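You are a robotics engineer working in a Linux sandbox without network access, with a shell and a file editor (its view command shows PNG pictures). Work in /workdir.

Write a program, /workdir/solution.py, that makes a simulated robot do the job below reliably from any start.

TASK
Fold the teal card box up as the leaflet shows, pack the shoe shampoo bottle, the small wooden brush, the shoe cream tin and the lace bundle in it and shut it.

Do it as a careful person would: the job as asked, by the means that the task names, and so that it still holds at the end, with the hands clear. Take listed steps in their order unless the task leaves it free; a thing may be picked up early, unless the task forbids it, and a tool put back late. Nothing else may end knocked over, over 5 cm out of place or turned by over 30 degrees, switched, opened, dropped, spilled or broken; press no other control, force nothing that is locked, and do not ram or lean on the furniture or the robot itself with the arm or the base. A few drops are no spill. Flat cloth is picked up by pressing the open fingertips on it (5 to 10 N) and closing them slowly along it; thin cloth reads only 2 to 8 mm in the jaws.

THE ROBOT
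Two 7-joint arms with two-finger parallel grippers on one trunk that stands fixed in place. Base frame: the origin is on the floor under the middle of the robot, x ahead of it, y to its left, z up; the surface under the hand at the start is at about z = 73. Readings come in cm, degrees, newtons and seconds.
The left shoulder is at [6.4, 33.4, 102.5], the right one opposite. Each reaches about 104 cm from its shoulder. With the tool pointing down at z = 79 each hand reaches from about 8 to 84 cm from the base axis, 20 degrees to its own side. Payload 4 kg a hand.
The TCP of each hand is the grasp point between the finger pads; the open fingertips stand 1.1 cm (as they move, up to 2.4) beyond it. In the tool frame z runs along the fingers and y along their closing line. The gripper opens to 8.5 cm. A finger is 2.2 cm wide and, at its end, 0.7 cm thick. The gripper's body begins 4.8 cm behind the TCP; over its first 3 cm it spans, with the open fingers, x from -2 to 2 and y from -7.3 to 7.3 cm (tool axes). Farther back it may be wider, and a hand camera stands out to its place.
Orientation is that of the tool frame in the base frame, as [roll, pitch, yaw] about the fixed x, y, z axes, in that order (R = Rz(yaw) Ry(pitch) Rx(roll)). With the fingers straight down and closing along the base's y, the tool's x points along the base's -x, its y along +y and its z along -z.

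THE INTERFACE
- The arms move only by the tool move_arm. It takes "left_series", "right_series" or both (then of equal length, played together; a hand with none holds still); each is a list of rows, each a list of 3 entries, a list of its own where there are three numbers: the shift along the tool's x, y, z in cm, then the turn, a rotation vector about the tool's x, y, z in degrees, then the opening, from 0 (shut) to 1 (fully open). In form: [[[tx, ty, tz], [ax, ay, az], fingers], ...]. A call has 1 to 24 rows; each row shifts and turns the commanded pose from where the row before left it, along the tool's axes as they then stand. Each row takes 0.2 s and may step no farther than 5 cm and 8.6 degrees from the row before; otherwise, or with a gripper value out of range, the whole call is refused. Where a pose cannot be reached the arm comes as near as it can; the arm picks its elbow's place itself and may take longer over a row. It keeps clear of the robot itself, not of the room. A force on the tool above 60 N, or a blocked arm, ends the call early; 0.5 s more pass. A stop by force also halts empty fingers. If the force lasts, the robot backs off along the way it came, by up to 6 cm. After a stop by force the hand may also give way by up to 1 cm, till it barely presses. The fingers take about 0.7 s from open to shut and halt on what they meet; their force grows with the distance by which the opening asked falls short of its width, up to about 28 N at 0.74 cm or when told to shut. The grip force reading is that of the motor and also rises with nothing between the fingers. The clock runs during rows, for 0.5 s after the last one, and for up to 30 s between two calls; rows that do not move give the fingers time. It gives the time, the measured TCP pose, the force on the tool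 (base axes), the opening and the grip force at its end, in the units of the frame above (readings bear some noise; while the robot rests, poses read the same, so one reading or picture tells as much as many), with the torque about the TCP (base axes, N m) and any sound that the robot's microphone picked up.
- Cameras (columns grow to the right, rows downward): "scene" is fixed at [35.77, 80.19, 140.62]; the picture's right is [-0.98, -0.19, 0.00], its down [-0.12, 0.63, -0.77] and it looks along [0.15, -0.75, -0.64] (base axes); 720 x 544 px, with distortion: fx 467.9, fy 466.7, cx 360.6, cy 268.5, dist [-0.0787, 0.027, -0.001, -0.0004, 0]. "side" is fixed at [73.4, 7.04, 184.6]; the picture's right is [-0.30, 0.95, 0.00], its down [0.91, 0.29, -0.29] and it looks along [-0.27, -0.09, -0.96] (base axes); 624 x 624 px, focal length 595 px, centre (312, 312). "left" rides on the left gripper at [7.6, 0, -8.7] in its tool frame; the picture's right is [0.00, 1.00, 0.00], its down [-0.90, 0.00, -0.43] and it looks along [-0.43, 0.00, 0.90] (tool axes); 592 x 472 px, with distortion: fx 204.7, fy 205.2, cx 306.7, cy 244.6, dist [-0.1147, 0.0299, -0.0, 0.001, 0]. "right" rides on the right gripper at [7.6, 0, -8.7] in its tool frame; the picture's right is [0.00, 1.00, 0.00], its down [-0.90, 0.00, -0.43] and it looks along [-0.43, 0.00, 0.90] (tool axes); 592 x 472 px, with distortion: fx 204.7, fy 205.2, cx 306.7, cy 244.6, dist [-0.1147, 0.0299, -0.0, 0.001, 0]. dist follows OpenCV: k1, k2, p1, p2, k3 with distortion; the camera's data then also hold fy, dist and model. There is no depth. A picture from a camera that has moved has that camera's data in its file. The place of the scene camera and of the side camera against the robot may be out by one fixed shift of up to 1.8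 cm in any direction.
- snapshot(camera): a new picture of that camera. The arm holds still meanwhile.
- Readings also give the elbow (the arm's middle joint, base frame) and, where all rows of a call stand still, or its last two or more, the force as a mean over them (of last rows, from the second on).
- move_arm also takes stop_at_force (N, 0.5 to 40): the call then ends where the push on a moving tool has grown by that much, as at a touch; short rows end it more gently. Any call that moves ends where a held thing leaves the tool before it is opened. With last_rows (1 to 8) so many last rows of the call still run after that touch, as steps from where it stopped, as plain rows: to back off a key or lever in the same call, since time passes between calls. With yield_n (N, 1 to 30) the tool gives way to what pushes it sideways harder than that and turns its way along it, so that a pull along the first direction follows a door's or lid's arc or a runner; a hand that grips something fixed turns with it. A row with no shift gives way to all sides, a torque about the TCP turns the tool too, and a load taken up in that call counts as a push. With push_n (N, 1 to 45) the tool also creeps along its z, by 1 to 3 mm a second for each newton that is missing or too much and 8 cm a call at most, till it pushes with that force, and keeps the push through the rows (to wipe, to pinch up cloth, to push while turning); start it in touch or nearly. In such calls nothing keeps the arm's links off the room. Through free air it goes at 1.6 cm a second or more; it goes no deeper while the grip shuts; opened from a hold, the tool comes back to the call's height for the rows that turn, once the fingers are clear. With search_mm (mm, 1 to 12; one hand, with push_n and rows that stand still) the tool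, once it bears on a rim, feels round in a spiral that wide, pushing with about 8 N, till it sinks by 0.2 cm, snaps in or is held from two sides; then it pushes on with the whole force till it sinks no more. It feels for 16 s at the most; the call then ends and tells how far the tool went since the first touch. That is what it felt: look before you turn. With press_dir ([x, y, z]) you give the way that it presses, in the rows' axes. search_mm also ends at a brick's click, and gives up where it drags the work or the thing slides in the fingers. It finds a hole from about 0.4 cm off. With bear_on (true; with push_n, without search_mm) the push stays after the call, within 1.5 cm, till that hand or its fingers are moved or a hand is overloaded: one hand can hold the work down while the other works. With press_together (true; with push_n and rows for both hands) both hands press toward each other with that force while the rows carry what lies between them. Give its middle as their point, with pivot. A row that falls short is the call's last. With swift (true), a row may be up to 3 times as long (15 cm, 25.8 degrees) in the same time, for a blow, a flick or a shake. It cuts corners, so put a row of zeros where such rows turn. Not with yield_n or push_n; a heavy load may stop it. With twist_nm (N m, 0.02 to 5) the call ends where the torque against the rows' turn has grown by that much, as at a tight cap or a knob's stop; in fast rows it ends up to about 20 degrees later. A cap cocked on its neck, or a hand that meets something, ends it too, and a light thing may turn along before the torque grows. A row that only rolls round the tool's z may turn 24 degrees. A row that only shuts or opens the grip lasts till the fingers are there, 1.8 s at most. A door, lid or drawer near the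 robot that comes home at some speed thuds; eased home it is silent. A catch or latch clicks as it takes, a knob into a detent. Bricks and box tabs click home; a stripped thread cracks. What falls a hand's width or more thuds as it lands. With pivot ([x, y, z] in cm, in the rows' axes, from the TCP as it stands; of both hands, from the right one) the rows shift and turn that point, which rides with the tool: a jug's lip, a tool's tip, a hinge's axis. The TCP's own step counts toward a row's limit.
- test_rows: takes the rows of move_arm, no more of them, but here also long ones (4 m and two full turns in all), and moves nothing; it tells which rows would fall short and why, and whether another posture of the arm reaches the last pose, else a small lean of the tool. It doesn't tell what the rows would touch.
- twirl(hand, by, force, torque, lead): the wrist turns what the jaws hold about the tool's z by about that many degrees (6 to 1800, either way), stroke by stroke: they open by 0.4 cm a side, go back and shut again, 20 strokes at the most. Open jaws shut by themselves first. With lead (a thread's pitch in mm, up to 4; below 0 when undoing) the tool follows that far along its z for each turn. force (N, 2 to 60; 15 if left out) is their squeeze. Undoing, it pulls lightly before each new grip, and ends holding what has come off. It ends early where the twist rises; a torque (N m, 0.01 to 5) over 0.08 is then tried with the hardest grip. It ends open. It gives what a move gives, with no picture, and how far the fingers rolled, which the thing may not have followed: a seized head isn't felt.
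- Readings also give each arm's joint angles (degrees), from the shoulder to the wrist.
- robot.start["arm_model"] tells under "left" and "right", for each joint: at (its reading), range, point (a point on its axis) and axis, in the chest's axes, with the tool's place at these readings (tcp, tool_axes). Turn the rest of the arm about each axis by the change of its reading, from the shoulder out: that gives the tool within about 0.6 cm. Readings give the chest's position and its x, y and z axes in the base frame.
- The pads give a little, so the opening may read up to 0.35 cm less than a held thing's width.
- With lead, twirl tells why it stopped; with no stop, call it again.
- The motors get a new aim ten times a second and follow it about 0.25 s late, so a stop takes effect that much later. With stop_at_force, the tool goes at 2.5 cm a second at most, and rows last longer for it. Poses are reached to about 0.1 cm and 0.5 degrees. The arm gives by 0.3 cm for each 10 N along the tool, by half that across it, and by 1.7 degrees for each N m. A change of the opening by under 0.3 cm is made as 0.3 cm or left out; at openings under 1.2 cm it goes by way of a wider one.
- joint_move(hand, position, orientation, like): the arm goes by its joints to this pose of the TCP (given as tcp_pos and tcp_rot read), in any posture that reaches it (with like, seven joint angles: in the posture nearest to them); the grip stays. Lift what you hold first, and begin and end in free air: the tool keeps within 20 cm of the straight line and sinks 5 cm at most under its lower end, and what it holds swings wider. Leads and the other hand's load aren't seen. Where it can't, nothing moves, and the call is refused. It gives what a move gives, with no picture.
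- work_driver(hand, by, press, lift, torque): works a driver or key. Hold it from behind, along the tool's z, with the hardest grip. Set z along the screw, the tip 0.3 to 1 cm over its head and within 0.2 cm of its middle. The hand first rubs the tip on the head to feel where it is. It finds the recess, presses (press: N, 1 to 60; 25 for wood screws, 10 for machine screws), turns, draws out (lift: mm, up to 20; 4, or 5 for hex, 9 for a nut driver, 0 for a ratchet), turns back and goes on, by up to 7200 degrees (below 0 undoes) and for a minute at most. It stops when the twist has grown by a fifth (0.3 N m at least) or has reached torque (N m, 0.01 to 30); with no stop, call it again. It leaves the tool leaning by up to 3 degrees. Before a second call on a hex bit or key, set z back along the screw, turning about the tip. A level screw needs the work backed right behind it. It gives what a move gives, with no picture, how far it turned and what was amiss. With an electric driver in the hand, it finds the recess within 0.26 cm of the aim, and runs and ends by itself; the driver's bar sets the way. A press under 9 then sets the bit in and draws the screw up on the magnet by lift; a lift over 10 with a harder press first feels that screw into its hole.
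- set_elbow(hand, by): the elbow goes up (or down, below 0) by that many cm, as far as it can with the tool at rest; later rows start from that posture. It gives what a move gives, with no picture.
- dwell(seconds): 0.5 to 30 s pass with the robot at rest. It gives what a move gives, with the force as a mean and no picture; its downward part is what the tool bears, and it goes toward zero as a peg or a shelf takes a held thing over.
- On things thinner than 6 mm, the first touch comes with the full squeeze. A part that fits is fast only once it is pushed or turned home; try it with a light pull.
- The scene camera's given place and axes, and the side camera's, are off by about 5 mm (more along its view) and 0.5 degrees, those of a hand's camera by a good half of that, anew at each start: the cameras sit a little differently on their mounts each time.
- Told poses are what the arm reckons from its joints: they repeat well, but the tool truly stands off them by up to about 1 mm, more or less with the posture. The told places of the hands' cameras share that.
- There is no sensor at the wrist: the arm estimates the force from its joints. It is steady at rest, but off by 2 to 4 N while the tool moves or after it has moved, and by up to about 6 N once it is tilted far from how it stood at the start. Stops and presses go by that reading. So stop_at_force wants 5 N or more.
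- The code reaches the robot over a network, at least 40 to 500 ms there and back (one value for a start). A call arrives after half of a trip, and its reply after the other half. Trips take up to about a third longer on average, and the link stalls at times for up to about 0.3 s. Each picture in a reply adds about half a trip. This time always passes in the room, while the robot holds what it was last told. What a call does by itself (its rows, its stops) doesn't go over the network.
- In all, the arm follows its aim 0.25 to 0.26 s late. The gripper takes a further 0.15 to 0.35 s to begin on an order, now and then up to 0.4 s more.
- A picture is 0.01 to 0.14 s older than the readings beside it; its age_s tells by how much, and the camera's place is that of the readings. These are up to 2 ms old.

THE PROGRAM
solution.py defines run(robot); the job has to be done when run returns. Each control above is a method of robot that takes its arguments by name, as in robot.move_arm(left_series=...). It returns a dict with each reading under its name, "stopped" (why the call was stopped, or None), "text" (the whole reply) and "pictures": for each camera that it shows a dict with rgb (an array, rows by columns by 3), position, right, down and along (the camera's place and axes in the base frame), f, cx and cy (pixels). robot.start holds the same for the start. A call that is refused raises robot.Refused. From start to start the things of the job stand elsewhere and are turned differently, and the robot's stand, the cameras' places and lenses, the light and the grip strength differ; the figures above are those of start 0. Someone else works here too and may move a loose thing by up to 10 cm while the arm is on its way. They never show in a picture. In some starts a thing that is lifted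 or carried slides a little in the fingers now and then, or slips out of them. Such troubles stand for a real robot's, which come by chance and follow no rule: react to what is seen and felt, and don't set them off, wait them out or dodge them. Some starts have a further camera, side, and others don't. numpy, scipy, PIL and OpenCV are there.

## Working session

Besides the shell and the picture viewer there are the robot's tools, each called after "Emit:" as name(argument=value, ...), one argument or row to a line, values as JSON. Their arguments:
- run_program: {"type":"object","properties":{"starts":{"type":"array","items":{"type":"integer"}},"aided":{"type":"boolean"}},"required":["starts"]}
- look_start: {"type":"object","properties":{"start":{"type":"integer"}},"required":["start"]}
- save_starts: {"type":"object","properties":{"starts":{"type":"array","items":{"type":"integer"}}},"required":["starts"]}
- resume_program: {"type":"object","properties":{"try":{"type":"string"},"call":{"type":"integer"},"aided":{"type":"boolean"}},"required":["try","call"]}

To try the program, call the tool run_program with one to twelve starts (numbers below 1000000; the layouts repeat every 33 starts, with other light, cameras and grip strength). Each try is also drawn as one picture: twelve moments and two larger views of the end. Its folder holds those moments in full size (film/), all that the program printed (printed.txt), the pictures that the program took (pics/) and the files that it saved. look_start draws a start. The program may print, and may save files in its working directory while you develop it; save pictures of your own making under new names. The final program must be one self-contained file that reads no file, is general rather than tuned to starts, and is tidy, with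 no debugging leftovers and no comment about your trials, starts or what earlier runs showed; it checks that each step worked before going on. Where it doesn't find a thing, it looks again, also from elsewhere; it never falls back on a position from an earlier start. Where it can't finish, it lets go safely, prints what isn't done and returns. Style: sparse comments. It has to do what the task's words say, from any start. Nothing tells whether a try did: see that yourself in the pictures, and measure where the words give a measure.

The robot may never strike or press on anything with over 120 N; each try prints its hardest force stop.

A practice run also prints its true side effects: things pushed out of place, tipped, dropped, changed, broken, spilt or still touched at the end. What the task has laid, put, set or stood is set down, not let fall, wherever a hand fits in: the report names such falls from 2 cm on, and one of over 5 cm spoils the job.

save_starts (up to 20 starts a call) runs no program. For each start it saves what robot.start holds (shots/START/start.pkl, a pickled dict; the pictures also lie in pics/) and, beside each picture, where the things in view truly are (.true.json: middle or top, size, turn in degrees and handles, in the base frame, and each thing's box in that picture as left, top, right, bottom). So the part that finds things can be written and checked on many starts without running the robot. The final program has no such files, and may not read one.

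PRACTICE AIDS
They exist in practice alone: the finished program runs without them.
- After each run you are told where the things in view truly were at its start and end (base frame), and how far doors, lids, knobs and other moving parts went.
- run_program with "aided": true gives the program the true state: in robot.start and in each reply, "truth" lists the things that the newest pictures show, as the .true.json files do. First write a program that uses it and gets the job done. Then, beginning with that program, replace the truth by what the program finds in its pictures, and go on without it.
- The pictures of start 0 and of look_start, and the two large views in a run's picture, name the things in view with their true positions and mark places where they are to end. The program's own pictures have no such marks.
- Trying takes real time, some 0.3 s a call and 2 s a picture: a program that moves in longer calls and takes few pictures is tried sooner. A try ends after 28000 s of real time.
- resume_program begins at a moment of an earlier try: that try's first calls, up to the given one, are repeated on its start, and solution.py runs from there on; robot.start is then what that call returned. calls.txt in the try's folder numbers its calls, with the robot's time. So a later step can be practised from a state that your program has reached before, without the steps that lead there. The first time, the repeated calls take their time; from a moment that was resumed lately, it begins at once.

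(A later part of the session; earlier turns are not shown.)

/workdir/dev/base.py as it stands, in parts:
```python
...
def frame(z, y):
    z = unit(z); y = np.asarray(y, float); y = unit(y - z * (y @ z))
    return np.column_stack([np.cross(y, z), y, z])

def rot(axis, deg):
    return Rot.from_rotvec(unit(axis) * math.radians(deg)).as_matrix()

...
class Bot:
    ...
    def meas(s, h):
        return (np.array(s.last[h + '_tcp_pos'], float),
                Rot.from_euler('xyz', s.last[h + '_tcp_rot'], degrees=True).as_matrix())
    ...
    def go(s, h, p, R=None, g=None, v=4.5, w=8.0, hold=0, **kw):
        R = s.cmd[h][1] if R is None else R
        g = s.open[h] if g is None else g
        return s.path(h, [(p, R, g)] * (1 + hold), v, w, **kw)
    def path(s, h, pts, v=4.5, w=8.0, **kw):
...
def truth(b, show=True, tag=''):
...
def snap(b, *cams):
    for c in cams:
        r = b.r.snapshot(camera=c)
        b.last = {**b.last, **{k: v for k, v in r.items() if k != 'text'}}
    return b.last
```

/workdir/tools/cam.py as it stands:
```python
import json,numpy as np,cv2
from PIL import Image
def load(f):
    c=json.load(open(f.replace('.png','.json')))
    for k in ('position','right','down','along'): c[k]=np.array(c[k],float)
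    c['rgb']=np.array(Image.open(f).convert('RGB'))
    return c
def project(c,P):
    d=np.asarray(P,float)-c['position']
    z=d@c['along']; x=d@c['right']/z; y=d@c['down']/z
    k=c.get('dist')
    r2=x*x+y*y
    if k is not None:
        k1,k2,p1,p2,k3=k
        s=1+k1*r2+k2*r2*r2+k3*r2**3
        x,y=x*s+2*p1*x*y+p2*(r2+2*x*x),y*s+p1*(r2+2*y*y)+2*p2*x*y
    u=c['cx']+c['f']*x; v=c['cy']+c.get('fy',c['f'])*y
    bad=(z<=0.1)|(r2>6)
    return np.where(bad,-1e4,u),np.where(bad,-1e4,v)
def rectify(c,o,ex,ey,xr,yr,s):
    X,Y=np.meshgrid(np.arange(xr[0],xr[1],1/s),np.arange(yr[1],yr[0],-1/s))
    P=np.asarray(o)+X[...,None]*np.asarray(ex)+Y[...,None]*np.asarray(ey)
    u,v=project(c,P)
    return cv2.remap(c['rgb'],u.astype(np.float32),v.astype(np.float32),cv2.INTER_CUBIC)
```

Emit:
run_program(
  starts=[0],
  aided=true,
)

```text
start 0: the program ran to its end; ended at 112 s after 31 calls; force stops 0; side effects: care box is still touched; picture: runs/009_start0/film.png
truly, at the start (base frame, cm): teal card box middle [47.5, 11.0, 73.1], turned -22.0 degrees; shoe shampoo bottle middle [39.4, -45.2, 74.4], turned 124.0 degrees; teal card box inside top [47.6, 11.2, 73.3], turned -22.0 degrees; small wooden brush middle [44.9, -41.6, 74.5], turned 119.0 degrees; shoe cream tin middle [50.8, -37.8, 74.4], turned 122.0 degrees; lace bundle middle [56.6, -34.1, 74.3], turned 126.0 degrees; teal card box front wall middle [43.0, -0.2, 73.1], turned to -0.0 degrees (shut 90.0, open 0.0); teal card box wall top middle [41.8, -3.2, 73.1], turned to -0.0 degrees (shut 90.0, open 0.0); teal card box left front ear middle [31.0, 5.1, 73.1], turned to -0.0 degrees (shut 90.0, open 0.0); teal card box inner wall middle [40.6, -6.1, 73.1], turned to 0.0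 degrees (shut 90.0, open 0.0); cream goods tray middle [47.8, -39.8, 73.6], turned 122.0 degrees; teal card box left side middle [35.5, 16.0, 73.1], turned to 0.0 degrees (shut 90.0, open 0.0); teal card box right front ear middle [55.2, -4.8, 73.1], turned to -0.0 degrees (shut 90.0, open 0.0); teal card box right side middle [59.6, 6.1, 73.1], turned to 0.0 degrees (shut 90.0, open 0.0); teal card box back wall middle [52.1, 22.2, 73.1], turned to -0.0 degrees (shut 90.0, open 0.0); teal card box left back ear middle [39.9, 26.8, 73.1], turned to 0.0 degrees (shut 90.0, open 0.0)
truly, at the end (base frame, cm): teal card box middle [47.7, 10.9, 73.1], turned -23.0 degrees; shoe shampoo bottle middle [39.4, -45.2, 74.4], turned 124.0 degrees; teal card box inside top [47.7, 11.0, 73.3], turned -23.0 degrees; small wooden brush middle [44.9, -41.6, 74.5], turned 119.0 degrees; shoe cream tin middle [50.8, -37.8, 74.4], turned 122.0 degrees; lace bundle middle [56.6, -34.1, 74.3], turned 126.0 degrees; teal card box right side middle [59.7, 5.8, 73.1], turned to 0.0 degrees (shut 90.0, open 0.0); teal card box back wall middle [52.3, 22.0, 73.1], turned to 0.0 degrees (shut 90.0, open 0.0); teal card box left side middle [35.6, 15.9, 73.1], turned to 0.0 degrees (shut 90.0, open 0.0); teal card box right front ear middle [55.2, -5.0, 73.2], turned to -0.0 degrees (shut 90.0, open 0.0); teal card box left back ear middle [40.2, 26.8, 73.1], turned to 0.0 degrees (shut 90.0, open 0.0); teal card box front wall middle [43.0, -0.3, 73.1], turned to -0.0 degrees (shut 90.0, open 0.0); teal card box right back ear middle [64.3, 16.7, 73.2], turned to 0.0 degrees (shut 90.0, open 0.0); teal card box wall top middle [41.8, -3.3, 73.2], turned to -0.0 degrees (shut 90.0, open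 0.0); teal card box left front ear middle [31.1, 5.0, 73.2], turned to -0.0 degrees (shut 90.0, open 0.0); teal card box inner wall middle [40.6, -6.2, 73.2], turned to -0.0 degrees (shut 90.0, open 0.0)
truly, parts that move: teal card box front wall turns from 90 (shut) to 0 (open) degrees: -0 at the start, -0 to -0 on the way, -0 at the end; teal card box wall top turns from 90 (shut) to 0 (open) degrees: -0 at the start, -0 to -0 on the way, -0 at the end; teal card box left front ear turns from 90 (shut) to 0 (open) degrees: -0 at the start, -0 to -0 on the way, -0 at the end; teal card box inner wall turns from 90 (shut) to 0 (open) degrees: 0 at the start, 0 to 0 on the way, -0 at the end; teal card box left side turns from 90 (shut) to 0 (open) degrees: 0 at the start, 0 to 0 on the way, 0 at the end; teal card box right front ear turns from 90 (shut) to 0 (open) degrees: -0 at the start, -0 to -0 on the way, -0 at the end; teal card box right side turns from 90 (shut) to 0 (open) degrees: 0 at the start, 0 to 0 on the way, 0 at the end; teal card box back wall turns from 90 (shut) to 0 (open) degrees: -0 at the start, -0 to -0 on the way, 0 at the end
(-2.98 2.81|-5.4 26.2)
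(15.86 -0.01|6.5 1.3)
15 (15.29 1.44|-0.7 -0.4) 
30 (14.88 2.71|0.1 -0.5) 
45 (14.19 3.76|-0.2 -0.8) 
60 (13.04 4.59|-1.0 -0.9) 
  back to 30 (15.50 2.65|-0.4 0.4) 
  5s 
at 90 (10.29 5.24|1.0 0.6) 
  back to 30 (15.51 2.72|-0.4 -0.2) 
  5s 
at 110 (8.49 4.97|0.7 -0.4) 
  back to 50 (14.38 4.10|0.6 -0.1) 
  5s 
at 130 (6.89 4.06|0.8 0.2) 
  back to 70 (12.80 4.96|0.3 -0.3) 
  5s 
at 150 (5.73 2.71|0.2 -0.2) 
  back to 90 (10.90 5.28|-0.4 -1.2) 
  5s 
at 170 (5.11 1.01|-0.4 0.9) 
  back to 110 (8.50 4.96|0.2 0.1) 
  5s 
  30s
```

```bash
cd /workdir; cat > dev/e2.py <<'E'
def run(robot):
    b = Bot(robot)
    Z = np.array([0,0,1.])
    a=np.radians(-22.2); ex=np.array([np.cos(a),np.sin(a),0]); ey=np.array([-ex[1],ex[0],0])
    o=np.array([47.55,11.0,73.0])
    W=lambda x,y,z: o+ex*x+ey*y+Z*z
    def B(h,tip=(0,0,0)):
        p,R=b.meas(h); p=p+R@np.array(tip)-o; F=np.array(b.last[h+'_wrist_force'])
        return '(%.2f %.2f|%.1f %.1f)'%(p@ex,p[2],F@ex,F[2])
    def ang(): 
        d=truth(b,False); return '%.1f '%d['right side']['now']
    b.go('left',W(-2,-1,10),frame(-Z+0.1*ex-0.5*ey,ey),0)
    b.go('left',W(-2,-1,3.5))
    r=b.go('left',W(-2,-1,1.5),v=0.3,hold=2); print(B('left'))
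    snap(b,'side')
    R0=frame(-Z,-ex); tip=np.array((0,0.55,2.35))
    b.go('right',W(17.5,-7,15),R0,0)
    def probe(xp,dz,v,tilt=0,roll=0):
        R=rot(ey,tilt)@R0
        T=lambda x,z,R=R: W(x,-7,z)-R@tip
        b.go('right',T(17,0.5),R); b.go('right',T(17,dz),hold=1); s='%s: '%((xp,dz,v,tilt,roll),)+B('right',tip)
        b.go('right',T(xp,dz),v=0.4,hold=2); s+=B('right',tip)
        for z in (0.15,0.4,0.8):
            R1=rot(ey,tilt+roll*z)@R0
            b.go('right',T(xp,z,R1),R1,hold=1,v=v); s+=B('right',tip)+ang()
        b.go('right',T(17,1),R); print(s,ang(),truth(b,False)['teal card box']['centre'][:2])
    probe(15.4,-0.12,0.05)
    probe(15.4,-0.12,0.3)
    probe(15.0,-0.12,0.1)
    probe(15.0,-0.3,0.1)
    probe(15.4,-0.12,0.1,-3)
    probe(15.4,-0.12,0.1,3)
    probe(15.2,-0.12,0.1,0,10)
    probe(14.6,-0.3,0.1)
    snap(b,'scene')
E
cat dev/base.py dev/e2.py > solution.py
```

```text
(no output)
```

Emit:
run_program(
  starts=[0],
  aided=true,
)

```text
start 0: the program ran to its end; ended at 88 s after 62 calls; force stops 0; side effects: care box is still touched; picture: runs/010_start0/film.png
truly, at the start (base frame, cm): teal card box middle [47.5, 11.0, 73.1], turned -22.0 degrees; shoe shampoo bottle middle [39.4, -45.2, 74.4], turned 124.0 degrees; teal card box inside top [47.6, 11.2, 73.3], turned -22.0 degrees; small wooden brush middle [44.9, -41.6, 74.5], turned 119.0 degrees; shoe cream tin middle [50.8, -37.8, 74.4], turned 122.0 degrees; lace bundle middle [56.6, -34.1, 74.3], turned 126.0 degrees; teal card box front wall middle [43.0, -0.2, 73.1], turned to -0.0 degrees (shut 90.0, open 0.0); teal card box wall top middle [41.8, -3.2, 73.1], turned to -0.0 degrees (shut 90.0, open 0.0); teal card box left front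 ear middle [31.0, 5.1, 73.1], turned to -0.0 degrees (shut 90.0, open 0.0); teal card box inner wall middle [40.6, -6.1, 73.1], turned to 0.0 degrees (shut 90.0, open 0.0); cream goods tray middle [47.8, -39.8, 73.6], turned 122.0 degrees; teal card box left side middle [35.5, 16.0, 73.1], turned to 0.0 degrees (shut 90.0, open 0.0); teal card box right front ear middle [55.2, -4.8, 73.1], turned to -0.0 degrees (shut 90.0, open 0.0); teal card box right side middle [59.6, 6.1, 73.1], turned to 0.0 degrees (shut 90.0, open 0.0); teal card box back wall middle [52.1, 22.2, 73.1], turned to -0.0 degrees (shut 90.0, open 0.0); teal card box left back ear middle [39.9, 26.8, 73.1], turned to 0.0 degrees (shut 90.0, open 0.0)
truly, at the end (base frame, cm): teal card box middle [47.4, 10.9, 73.1], turned -23.0 degrees; shoe shampoo bottle middle [39.4, -45.2, 74.4], turned 124.0 degrees; teal card box inside top [47.5, 11.1, 73.3], turned -23.0 degrees; small wooden brush middle [44.9, -41.6, 74.5], turned 119.0 degrees; shoe cream tin middle [50.8, -37.8, 74.4], turned 122.0 degrees; lace bundle middle [56.6, -34.1, 74.3], turned 126.0 degrees; teal card box right front ear middle [54.8, -5.0, 73.2], turned to -0.0 degrees (shut 90.0, open 0.0); teal card box right side middle [59.4, 5.8, 73.2], turned to 0.1 degrees (shut 90.0, open 0.0); teal card box left side middle [35.4, 16.1, 73.2], turned to 0.0 degrees (shut 90.0, open 0.0); teal card box front wall middle [42.7, -0.2, 73.2], turned to 0.0 degrees (shut 90.0, open 0.0); teal card box back wall middle [52.2, 22.0, 73.1], turned to 0.0 degrees (shut 90.0, open 0.0); teal card box wall top middle [41.4, -3.2, 73.2], turned to -0.0 degrees (shut 90.0, open 0.0); teal card box left front ear middle [30.8, 5.3, 73.2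], turned to 0.0 degrees (shut 90.0, open 0.0); teal card box left back ear middle [40.1, 26.9, 73.2], turned to 0.0 degrees (shut 90.0, open 0.0); teal card box inner wall middle [40.1, -6.1, 73.2], turned to -0.0 degrees (shut 90.0, open 0.0); teal card box right back ear middle [64.1, 16.6, 73.2], turned to -0.0 degrees (shut 90.0, open 0.0)
truly, parts that move: teal card box front wall turns from 90 (shut) to 0 (open) degrees: -0 at the start, -0 to -0 on the way, 0 at the end; teal card box wall top turns from 90 (shut) to 0 (open) degrees: -0 at the start, -0 to -0 on the way, -0 at the end; teal card box left front ear turns from 90 (shut) to 0 (open) degrees: -0 at the start, -0 to -0 on the way, 0 at the end; teal card box inner wall turns from 90 (shut) to 0 (open) degrees: 0 at the start, 0 to 0 on the way, -0 at the end; teal card box left side turns from 90 (shut) to 0 (open) degrees: 0 at the start, 0 to 0 on the way, 0 at the end; teal card box right front ear turns from 90 (shut) to 0 (open) degrees: -0 at the start, -0 to -0 on the way, -0 at the end; teal card box right side turns from 90 (shut) to 0 (open) degrees: 0 at the start, 0 to 8 on the way, 0.1 at the end; teal card box back wall turns from 90 (shut) to 0 (open) degrees: -0 at the start, -0 to -0 on the way, 0 at the end
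(-1.96 2.56|-3.2 22.7)
(15.4, -0.12, 0.05, 0, 0): (17.07 -0.03|-0.6 2.2)(15.81 -0.01|6.1 -0.2)(15.81 0.23|7.4 -1.5)2.5 (15.79 0.47|5.9 -2.7)4.8 (15.76 0.79|5.6 -2.2)7.7  0.0  [47.6, 11.0]
(15.4, -0.12, 0.3, 0, 0): (17.07 -0.02|-0.8 2.2)(15.81 -0.03|5.3 0.6)(15.81 0.16|6.9 0.0)1.8 (15.82 0.36|4.4 -2.7)3.8 (15.77 0.71|5.6 -2.3)7.3  0.1  [47.6, 11.0]
(15.0, -0.12, 0.1, 0, 0): (17.02 -0.02|-2.0 3.2)(15.79 -0.02|9.8 -0.6)(15.77 0.17|9.1 -1.4)1.9 (15.71 0.41|9.2 -0.5)4.3 (15.69 0.77|7.6 -2.7)7.9  0.1  [47.5, 11.0]
(15.0, -0.3, 0.1, 0, 0): (17.07 -0.03|-1.5 4.4)(15.76 -0.02|8.6 1.5)(15.75 0.21|8.0 -0.6)2.4 (15.72 0.44|7.5 -1.4)4.7 (15.68 0.72|6.4 -3.3)7.7  0.1  [47.5, 11.0]
(15.4, -0.12, 0.1, -3, 0): (17.08 -0.02|-1.9 3.1)(15.82 -0.03|4.7 2.1)(15.79 0.04|4.9 -0.9)0.8 (15.76 0.27|4.7 -1.7)3.0 (15.74 0.66|3.6 -2.0)6.9  0.2  [47.5, 10.9]
(15.4, -0.12, 0.1, 3, 0): (17.08 0.02|-2.6 3.8)(15.77 0.02|5.1 2.7)(15.74 0.04|5.6 -0.2)0.4 (15.74 0.32|5.9 -1.4)3.1 (15.75 0.63|3.0 -1.7)6.1  0.4  [47.5, 10.9]
(15.2, -0.12, 0.1, 0, 10): (17.12 -0.01|-0.3 3.7)(15.80 -0.01|6.1 2.1)(15.76 0.05|7.7 -1.0)1.0 (15.72 0.35|5.8 -2.4)4.0 (15.67 0.71|5.3 -3.1)7.4  0.3  [47.5, 10.9]
(14.6, -0.3, 0.1, 0, 0): (17.04 0.01|-2.4 5.7)(15.66 -0.03|10.7 1.7)(15.59 0.19|9.7 -1.2)2.4 (15.56 0.37|10.0 -1.6)4.2 (15.50 0.79|9.8 -1.7)8.0  0.1  [47.4, 10.9]
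```

```bash
cd /workdir; cat > dev/e2.py <<'E'
def run(robot):
    b = Bot(robot)
    Z = np.array([0,0,1.])
    a=np.radians(-22.2); ex=np.array([np.cos(a),np.sin(a),0]); ey=np.array([-ex[1],ex[0],0])
    o=np.array([47.55,11.0,73.0])
    W=lambda x,y,z: o+ex*x+ey*y+Z*z
    def B(h,tip=(0,0,0)):
        p,R=b.meas(h); p=p+R@np.array(tip)-o; F=np.array(b.last[h+'_wrist_force'])
        return '(%.2f %.2f|%.1f %.1f)'%(p@ex,p[2],F@ex,F[2])
    def ang(): 
        d=truth(b,False); return '%.1f '%d['right side']['now']
    b.go('left',W(-3,-1,10),frame(-Z+0.3*ex-0.5*ey,ey),0)
    b.go('left',W(-3,-1,3.5))
    r=b.go('left',W(-3,-1,1.5),v=0.3,hold=2); print(B('left'))
    snap(b,'side')
    R=frame(-Z,-ex); tip=np.array((0,0.55,2.35))
    T=lambda x,z: W(x,-6,z)-R@tip
    b.go('right',T(17.2,12),R,0)
    b.go('right',T(17.2,0.5)); b.go('right',T(17.2,-0.12),hold=1)
    b.go('right',T(15.05,-0.12),hold=1,v=0.4); print(B('right',tip))
    def P(th,r=5.0,off=0):
        t=np.radians(th)
        return T(10.15+r*np.cos(t)+off*np.sin(t),r*np.sin(t)-off*np.cos(t)+0.1*np.sin(t))
    for th in (4,8,12,16,20,25,30,35):
        b.go('right',P(th,4.9),v=0.15,hold=1); print(th,B('right',tip),ang())
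    b.go('right',P(35,7),v=0.5,hold=1); print('released',B('right',tip),ang())
    b.last=robot.dwell(seconds=5); print('  5s',ang())
    th0=truth(b,False)['right side']['now']
    b.go('right',T(17,0.2));
    b.go('right',T(10.15+5.8*np.cos(np.radians(th0))+0.1,0.2),v=0.5,hold=1);print(B('right',tip),ang())
    def Q(th,dl=0):
        t=np.radians(th)
        if th<=90:
            return T(10.15+5.8*np.cos(t)-np.interp(th,[0,45,90],[0.3,0.1,-0.1])+dl,5.8*np.sin(t)-0.45)
        return T(10.15+5.2*np.cos(t)+0.1*np.sin(t),0.1+5.2*np.sin(t)-0.1*np.cos(t))
    def arc(ths): b.path('right',[(Q(t),R,0) for t in ths]+[(Q(ths[-1]),R,0)])
    cur=max(10,int(th0))
    for top in (60,90,110,130,150,170):
        arc(list(range(cur,top,5))+[top]); print('at',top,B('right',tip),ang())
        cur=max(20,top-70)
        pts=[(Q(t,0.6 if t<top else 0),R,0) for t in range(top,cur-1,-10)]
        b.path('right',pts+pts[-1:]); print('  back to',cur,B('right',tip),ang())
        b.last=robot.dwell(seconds=5); print('  5s',ang())
    b.last=robot.dwell(seconds=30); print('  30s',ang())
    snap(b,'scene')
E
cat dev/base.py dev/e2.py > solution.py
```

```text
(no output)
```

Emit:
run_program(
  starts=[0],
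  aided=true,
)

```text
start 0: the program ran to its end; ended at 141 s after 40 calls; force stops 0; side effects: care box is still touched; picture: runs/011_start0/film.png
truly, at the start (base frame, cm): teal card box middle [47.5, 11.0, 73.1], turned -22.0 degrees; shoe shampoo bottle middle [39.4, -45.2, 74.4], turned 124.0 degrees; teal card box inside top [47.6, 11.2, 73.3], turned -22.0 degrees; small wooden brush middle [44.9, -41.6, 74.5], turned 119.0 degrees; shoe cream tin middle [50.8, -37.8, 74.4], turned 122.0 degrees; lace bundle middle [56.6, -34.1, 74.3], turned 126.0 degrees; teal card box front wall middle [43.0, -0.2, 73.1], turned to -0.0 degrees (shut 90.0, open 0.0); teal card box wall top middle [41.8, -3.2, 73.1], turned to -0.0 degrees (shut 90.0, open 0.0); teal card box left front ear middle [31.0, 5.1, 73.1], turned to -0.0 degrees (shut 90.0, open 0.0); teal card box inner wall middle [40.6, -6.1, 73.1], turned to 0.0 degrees (shut 90.0, open 0.0); cream goods tray middle [47.8, -39.8, 73.6], turned 122.0 degrees; teal card box left side middle [35.5, 16.0, 73.1], turned to 0.0 degrees (shut 90.0, open 0.0); teal card box right front ear middle [55.2, -4.8, 73.1], turned to -0.0 degrees (shut 90.0, open 0.0); teal card box right side middle [59.6, 6.1, 73.1], turned to 0.0 degrees (shut 90.0, open 0.0); teal card box back wall middle [52.1, 22.2, 73.1], turned to -0.0 degrees (shut 90.0, open 0.0); teal card box left back ear middle [39.9, 26.8, 73.1], turned to 0.0 degrees (shut 90.0, open 0.0)
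truly, at the end (base frame, cm): teal card box middle [47.6, 10.9, 73.1], turned -23.0 degrees; shoe shampoo bottle middle [39.4, -45.2, 74.4], turned 124.0 degrees; teal card box inside top [47.7, 11.0, 73.3], turned -23.0 degrees; small wooden brush middle [44.9, -41.6, 74.5], turned 119.0 degrees; shoe cream tin middle [50.8, -37.8, 74.4], turned 122.0 degrees; lace bundle middle [56.6, -34.1, 74.3], turned 126.0 degrees; teal card box right side middle [59.7, 5.8, 73.7], turned to 10.8 degrees (shut 90.0, open 0.0); teal card box right front ear middle [55.1, -5.0, 73.7], turned to -0.0 degrees (shut 90.0, open 0.0); teal card box left side middle [35.6, 15.9, 73.1], turned to 0.0 degrees (shut 90.0, open 0.0); teal card box front wall middle [43.0, -0.3, 73.1], turned to 0.0 degrees (shut 90.0, open 0.0); teal card box back wall middle [52.3, 22.0, 73.1], turned to 0.0 degrees (shut 90.0, open 0.0); teal card box wall top middle [41.7, -3.3, 73.2], turned to -0.0 degrees (shut 90.0, open 0.0); teal card box left front ear middle [31.1, 5.0, 73.2], turned to 0.0 degrees (shut 90.0, open 0.0); teal card box left back ear middle [40.1, 26.7, 73.1], turned to 0.0 degrees (shut 90.0, open 0.0); teal card box inner wall middle [40.5, -6.2, 73.2], turned to -0.0 degrees (shut 90.0, open 0.0); teal card box right back ear middle [64.2, 16.7, 73.7], turned to -0.0 degrees (shut 90.0, open 0.0)
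truly, parts that move: teal card box front wall turns from 90 (shut) to 0 (open) degrees: -0 at the start, -0 to -0 on the way, 0 at the end; teal card box wall top turns from 90 (shut) to 0 (open) degrees: -0 at the start, -0 to -0 on the way, -0 at the end; teal card box left front ear turns from 90 (shut) to 0 (open) degrees: -0 at the start, -0 to -0 on the way, 0 at the end; teal card box inner wall turns from 90 (shut) to 0 (open) degrees: 0 at the start, 0 to 0 on the way, -0 at the end; teal card box left side turns from 90 (shut) to 0 (open) degrees: 0 at the start, 0 to 0 on the way, 0 at the end; teal card box right front ear turns from 90 (shut) to 0 (open) degrees: -0 at the start, -0 to -0 on the way, -0 at the end; teal card box right side turns from 90 (shut) to 0 (open) degrees: 0 at the start, 0 to 31.4 on the way, 10.8 at the end; teal card box back wall turns from 90 (shut) to 0 (open) degrees: -0 at the start, -0 to -0 on the way, 0 at the end
(-2.95 2.70|-5.3 29.1)
(15.77 0.01|10.7 0.1)
4 (15.77 0.38|10.0 -2.6) 4.0 
8 (15.71 0.75|9.6 -2.5) 7.7 
12 (15.67 1.07|9.6 -3.2) 10.7 
16 (15.57 1.39|10.6 -2.1) 14.1 
20 (15.45 1.72|9.7 -3.3) 17.7 
25 (15.30 2.15|10.2 -2.0) 22.1 
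30 (15.10 2.59|10.5 -0.7) 27.0 
35 (14.87 2.99|10.2 0.9) 31.4 
released (15.86 4.03|-0.3 -0.3) 10.4 
  5s 10.4 
(16.38 0.40|5.5 -0.3) 12.0 
at 60 (12.95 4.54|-0.1 -0.3) 10.8 
  back to 20 (15.97 1.43|-0.3 0.1) 10.8 
  5s 10.8 
at 90 (10.18 5.25|-0.2 -0.5) 10.8 
  back to 20 (15.95 1.48|-0.3 0.1) 10.8 
  5s 10.8 
at 110 (8.44 4.92|-0.3 0.3) 10.8 
  back to 40 (15.06 3.22|-0.8 0.7) 10.8 
  5s 10.8 
at 130 (6.85 4.07|0.1 0.2) 10.8 
  back to 60 (13.61 4.42|-0.6 0.6) 10.8 
  5s 10.8 
at 150 (5.61 2.66|-1.1 1.4) 10.8 
  back to 80 (11.72 5.17|-1.5 -0.5) 10.8 
  5s 10.8 
at 170 (4.97 0.93|0.3 0.0) 10.8 
  back to 100 (9.32 5.12|-1.0 0.1) 10.8 
  5s 10.8 
  30s 10.8
```

```bash
cd /workdir; python3 - <<'E'
s=open('dev/e2.py').read()
i=s.index("    for th in (4,8"); j=s.index("    def Q(")
s=s[:i]+"""    b.path('right',[(P(t,4.9),R,0) for t in list(range(2,50,2))]); print(B('right',tip),ang())
    b.path('right',[(P(t,4.9+(t-50)*0.02),R,0) for t in list(range(50,71,2))]); print(B('right',tip),ang())
    th0=70
"""+s[j:]
s=s.replace("for top in (60,90,110,130,150,170):","for top in (70,90,110,130,150,170):").replace("cur=max(20,top-70)","cur=max(30,top-60)")
open('dev/e2.py','w').write(s)
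E
cat dev/base.py dev/e2.py > solution.py
```

```text
(no output)
```

Emit:
run_program(
  starts=[0],
  aided=true,
)

```text
start 0: the program ran to its end; ended at 121 s after 30 calls; force stops 0; side effects: care box is still touched; care box right side is still touched; picture: runs/012_start0/film.png
truly, at the start (base frame, cm): teal card box middle [47.5, 11.0, 73.1], turned -22.0 degrees; shoe shampoo bottle middle [39.4, -45.2, 74.4], turned 124.0 degrees; teal card box inside top [47.6, 11.2, 73.3], turned -22.0 degrees; small wooden brush middle [44.9, -41.6, 74.5], turned 119.0 degrees; shoe cream tin middle [50.8, -37.8, 74.4], turned 122.0 degrees; lace bundle middle [56.6, -34.1, 74.3], turned 126.0 degrees; teal card box front wall middle [43.0, -0.2, 73.1], turned to -0.0 degrees (shut 90.0, open 0.0); teal card box wall top middle [41.8, -3.2, 73.1], turned to -0.0 degrees (shut 90.0, open 0.0); teal card box left front ear middle [31.0, 5.1, 73.1], turned to -0.0 degrees (shut 90.0, open 0.0); teal card box inner wall middle [40.6, -6.1, 73.1], turned to 0.0 degrees (shut 90.0, open 0.0); cream goods tray middle [47.8, -39.8, 73.6], turned 122.0 degrees; teal card box left side middle [35.5, 16.0, 73.1], turned to 0.0 degrees (shut 90.0, open 0.0); teal card box right front ear middle [55.2, -4.8, 73.1], turned to -0.0 degrees (shut 90.0, open 0.0); teal card box right side middle [59.6, 6.1, 73.1], turned to 0.0 degrees (shut 90.0, open 0.0); teal card box back wall middle [52.1, 22.2, 73.1], turned to -0.0 degrees (shut 90.0, open 0.0); teal card box left back ear middle [39.9, 26.8, 73.1], turned to 0.0 degrees (shut 90.0, open 0.0)
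truly, at the end (base frame, cm): teal card box middle [47.6, 10.9, 73.1], turned -23.0 degrees; shoe shampoo bottle middle [39.4, -45.2, 74.4], turned 124.0 degrees; teal card box inside top [47.7, 11.0, 73.3], turned -23.0 degrees; small wooden brush middle [44.9, -41.6, 74.5], turned 119.0 degrees; shoe cream tin middle [50.8, -37.8, 74.4], turned 122.0 degrees; lace bundle middle [56.6, -34.1, 74.3], turned 126.0 degrees; teal card box right front ear middle [53.2, -3.6, 76.5], turned to -34.3 degrees (shut 90.0, open 0.0); teal card box right side middle [56.0, 7.4, 75.9], turned to 111.0 degrees (shut 90.0, open 0.0); teal card box left side middle [35.5, 15.9, 73.1], turned to 0.0 degrees (shut 90.0, open 0.0); teal card box front wall middle [43.0, -0.3, 73.1], turned to 0.0 degrees (shut 90.0, open 0.0); teal card box back wall middle [52.2, 22.0, 73.1], turned to 0.0 degrees (shut 90.0, open 0.0); teal card box wall top middle [41.8, -3.3, 73.2], turned to -0.0 degrees (shut 90.0, open 0.0); teal card box left front ear middle [31.1, 5.0, 73.2], turned to 0.0 degrees (shut 90.0, open 0.0); teal card box left back ear middle [40.1, 26.7, 73.1], turned to 0.0 degrees (shut 90.0, open 0.0); teal card box inner wall middle [40.5, -6.2, 73.2], turned to -0.0 degrees (shut 90.0, open 0.0); teal card box right back ear middle [61.8, 17.2, 76.5], turned to -34.2 degrees (shut 90.0, open 0.0)
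truly, parts that move: teal card box front wall turns from 90 (shut) to 0 (open) degrees: -0 at the start, -0 to -0 on the way, 0 at the end; teal card box wall top turns from 90 (shut) to 0 (open) degrees: -0 at the start, -0 to -0 on the way, -0 at the end; teal card box left front ear turns from 90 (shut) to 0 (open) degrees: -0 at the start, -0 to -0 on the way, 0 at the end; teal card box inner wall turns from 90 (shut) to 0 (open) degrees: 0 at the start, 0 to 0 on the way, -0 at the end; teal card box left side turns from 90 (shut) to 0 (open) degrees: 0 at the start, 0 to 0 on the way, 0 at the end; teal card box right front ear turns from 90 (shut) to 0 (open) degrees: -0 at the start, -52.6 to -0 on the way, -34.3 at the end; teal card box right side turns from 90 (shut) to 0 (open) degrees: 0 at the start, 0 to 154.6 on the way, 111 at the end; teal card box back wall turns from 90 (shut) to 0 (open) degrees: -0 at the start, -0 to -0 on the way, 0 at the end
(-2.95 2.70|-5.3 29.1)
(15.77 0.01|10.7 0.1)
(14.13 3.98|9.1 2.2) 43.7 
(11.95 5.03|-1.2 -0.1) 26.9 
at 70 (12.10 4.94|-1.5 -0.3) 26.9 
  back to 30 (15.62 2.45|-1.1 -0.4) 26.9 
  5s 26.9 
at 90 (10.41 5.51|4.0 1.6) 87.7 
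  back to 30 (15.54 2.42|-1.0 0.8) 37.8 
  5s 37.8 
at 110 (8.48 5.12|3.1 0.4) 108.8 
  back to 50 (14.33 3.98|-1.0 0.5) 54.8 
  5s 54.8 
at 130 (6.88 4.18|1.6 2.7) 129.1 
  back to 70 (12.70 4.99|-1.3 0.4) 66.0 
  5s 66.0 
at 150 (6.00 3.28|5.2 7.9) 142.3 
  back to 90 (10.82 5.34|-0.4 1.8) 84.4 
  5s 84.6 
at 170 (5.38 2.33|2.4 19.6) 154.6 
  back to 110 (8.40 5.02|-0.5 0.7) 110.5 
  5s 110.8 
  30s 111.0
```

```bash
cd /workdir; python3 - <<'E'
s=open('dev/e2.py').read()
i=s.index("    cur=max(10")
s=s[:i]+"""    def rest():
        return truth(b,False)['right side']['now']
    arc([70]); b.path('right',[(Q(t,1.5),R,0) for t in (60,50,40,30,20)]); print('rest',ang())
    for top,wait in ((70,0),(90,0),(90,0),(90,20),(110,0),(125,0),(125,0),(125,20),(135,0),(135,0)):
        cur=int(rest())
        b.path('right',[(Q(cur-5,1.0),R,0)])
        arc(list(range(cur-3,top,5))+[top]); s='at %d %s %s ear %.1f'%(top,B('right',tip),ang(),truth(b,False)['right front ear']['now'])
        if wait: b.last=robot.dwell(seconds=wait); s+=' waited '+B('right',tip)
        pts=[(Q(t,1.0 if t<90 else 0),R,0) for t in range(top,19,-10)]+[(Q(20,1.5),R,0)]
        b.path('right',pts+pts[-1:]); s+=' rest '+ang()
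        b.last=robot.dwell(seconds=5); print(s,'5s',ang())
    for i in range(3): b.last=robot.dwell(seconds=30); print('  30s',ang())
"""
open('dev/e2.py','w').write(s)
E
cat dev/base.py dev/e2.py > solution.py
```

```text
(no output)
```

Emit:
run_program(
  starts=[0],
  aided=true,
)

```text
start 0: the program ran to its end; ended at 290 s after 57 calls; force stops 0; side effects: care box is still touched; picture: runs/013_start0/film.png
truly, at the start (base frame, cm): teal card box middle [47.5, 11.0, 73.1], turned -22.0 degrees; shoe shampoo bottle middle [39.4, -45.2, 74.4], turned 124.0 degrees; teal card box inside top [47.6, 11.2, 73.3], turned -22.0 degrees; small wooden brush middle [44.9, -41.6, 74.5], turned 119.0 degrees; shoe cream tin middle [50.8, -37.8, 74.4], turned 122.0 degrees; lace bundle middle [56.6, -34.1, 74.3], turned 126.0 degrees; teal card box front wall middle [43.0, -0.2, 73.1], turned to -0.0 degrees (shut 90.0, open 0.0); teal card box wall top middle [41.8, -3.2, 73.1], turned to -0.0 degrees (shut 90.0, open 0.0); teal card box left front ear middle [31.0, 5.1, 73.1], turned to -0.0 degrees (shut 90.0, open 0.0); teal card box inner wall middle [40.6, -6.1, 73.1], turned to 0.0 degrees (shut 90.0, open 0.0); cream goods tray middle [47.8, -39.8, 73.6], turned 122.0 degrees; teal card box left side middle [35.5, 16.0, 73.1], turned to 0.0 degrees (shut 90.0, open 0.0); teal card box right front ear middle [55.2, -4.8, 73.1], turned to -0.0 degrees (shut 90.0, open 0.0); teal card box right side middle [59.6, 6.1, 73.1], turned to 0.0 degrees (shut 90.0, open 0.0); teal card box back wall middle [52.1, 22.2, 73.1], turned to -0.0 degrees (shut 90.0, open 0.0); teal card box left back ear middle [39.9, 26.8, 73.1], turned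 to 0.0 degrees (shut 90.0, open 0.0)
truly, at the end (base frame, cm): teal card box middle [47.7, 10.8, 73.1], turned -23.0 degrees; shoe shampoo bottle middle [39.4, -45.2, 74.4], turned 124.0 degrees; teal card box inside top [47.8, 11.0, 73.3], turned -23.0 degrees; small wooden brush middle [44.9, -41.6, 74.5], turned 119.0 degrees; shoe cream tin middle [50.8, -37.8, 74.4], turned 122.0 degrees; lace bundle middle [56.6, -34.1, 74.3], turned 126.0 degrees; teal card box right side middle [57.7, 6.7, 76.0], turned to 76.3 degrees (shut 90.0, open 0.0); teal card box right front ear middle [53.2, -4.2, 76.0], turned to -0.7 degrees (shut 90.0, open 0.0); teal card box left side middle [35.6, 15.9, 73.1], turned to 0.0 degrees (shut 90.0, open 0.0); teal card box front wall middle [43.1, -0.3, 73.1], turned to 0.0 degrees (shut 90.0, open 0.0); teal card box back wall middle [52.4, 22.0, 73.1], turned to 0.0 degrees (shut 90.0, open 0.0); teal card box wall top middle [41.8, -3.3, 73.2], turned to -0.0 degrees (shut 90.0, open 0.0); teal card box left front ear middle [31.1, 5.0, 73.2], turned to 0.0 degrees (shut 90.0, open 0.0); teal card box left back ear middle [40.2, 26.7, 73.1], turned to 0.0 degrees (shut 90.0, open 0.0); teal card box inner wall middle [40.6, -6.2, 73.2], turned to -0.0 degrees (shut 90.0, open 0.0); teal card box right back ear middle [62.3, 17.5, 76.0], turned to -0.6 degrees (shut 90.0, open 0.0)
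truly, parts that move: teal card box front wall turns from 90 (shut) to 0 (open) degrees: -0 at the start, -0 to -0 on the way, 0 at the end; teal card box wall top turns from 90 (shut) to 0 (open) degrees: -0 at the start, -0 to -0 on the way, -0 at the end; teal card box left front ear turns from 90 (shut) to 0 (open) degrees: -0 at the start, -0 to -0 on the way, 0 at the end; teal card box inner wall turns from 90 (shut) to 0 (open) degrees: 0 at the start, 0 to 0 on the way, -0 at the end; teal card box left side turns from 90 (shut) to 0 (open) degrees: 0 at the start, 0 to 0 on the way, 0 at the end; teal card box right front ear turns from 90 (shut) to 0 (open) degrees: -0 at the start, -0.7 to -0 on the way, -0.7 at the end; teal card box right side turns from 90 (shut) to 0 (open) degrees: 0 at the start, 0 to 134.6 on the way, 76.3 at the end; teal card box back wall turns from 90 (shut) to 0 (open) degrees: -0 at the start, -0 to -0 on the way, 0 at the end
(-2.98 2.69|-4.6 29.3)
(15.78 0.01|10.7 0.5)
(14.12 3.99|9.6 2.4) 44.3 
(12.32 5.32|5.4 2.5) 64.4 
rest 30.8 
at 70 (12.39 5.00|4.3 -0.3) 73.2  ear -0.0 rest 35.1  5s 35.1 
at 90 (10.49 5.50|5.4 1.4) 87.1  ear -0.0 rest 42.7  5s 42.7 
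at 90 (10.33 5.36|2.5 -1.2) 89.0  ear -0.0 rest 46.4  5s 46.4 
at 90 (10.35 5.27|4.2 0.0) 94.0  ear -0.0 waited (10.33 5.27|3.9 0.1) rest 54.7  5s 54.7 
at 110 (8.61 4.95|3.6 -0.7) 111.8  ear -0.0 rest 59.5  5s 59.5 
at 125 (7.32 4.45|2.9 4.4) 123.5  ear -0.0 rest 65.6  5s 65.6 
at 125 (7.25 4.42|1.8 3.1) 124.6  ear -0.0 rest 66.2  5s 66.2 
at 125 (7.30 4.42|3.2 2.1) 124.4  ear -0.0 waited (7.30 4.42|3.1 2.1) rest 70.3  5s 70.3 
at 135 (6.63 3.83|2.3 2.7) 134.4  ear -0.4 rest 70.4  5s 70.4 
at 135 (6.61 3.80|2.4 3.2) 134.6  ear -0.6 rest 76.4  5s 76.4 
  30s 76.4 
  30s 76.3 
  30s 76.3
```

```bash
cd /workdir
python3 - <<'E'
import sys,json,glob; sys.path.insert(0,'tools')
from cam import *
ims=[]
for s in range(33):
    P=f'shots/{s}/pics/000_'
    im=rectify(load(P+'side.png'),[0,0,73],[0,-1,0],[1,0,0],(-75,70),(15,110),2.2)
    for x in range(20,111,10):
        for y in range(-70,71,10):
            cv2.circle(im,(int((75-y)*2.2),int((110-x)*2.2)),2 if (x==50 and y==0) else 1,(255,0,0) if y else (0,0,255),-1)
    cv2.putText(im,str(s),(3,14),0,0.5,(255,255,0))
    ims.append(im)
ims+= [ims[0]*0]*3
Image.fromarray(np.vstack([np.hstack(ims[i*6:i*6+6]) for i in range(6)])).save('view/a.png')
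E
```

```text
(no output)
```

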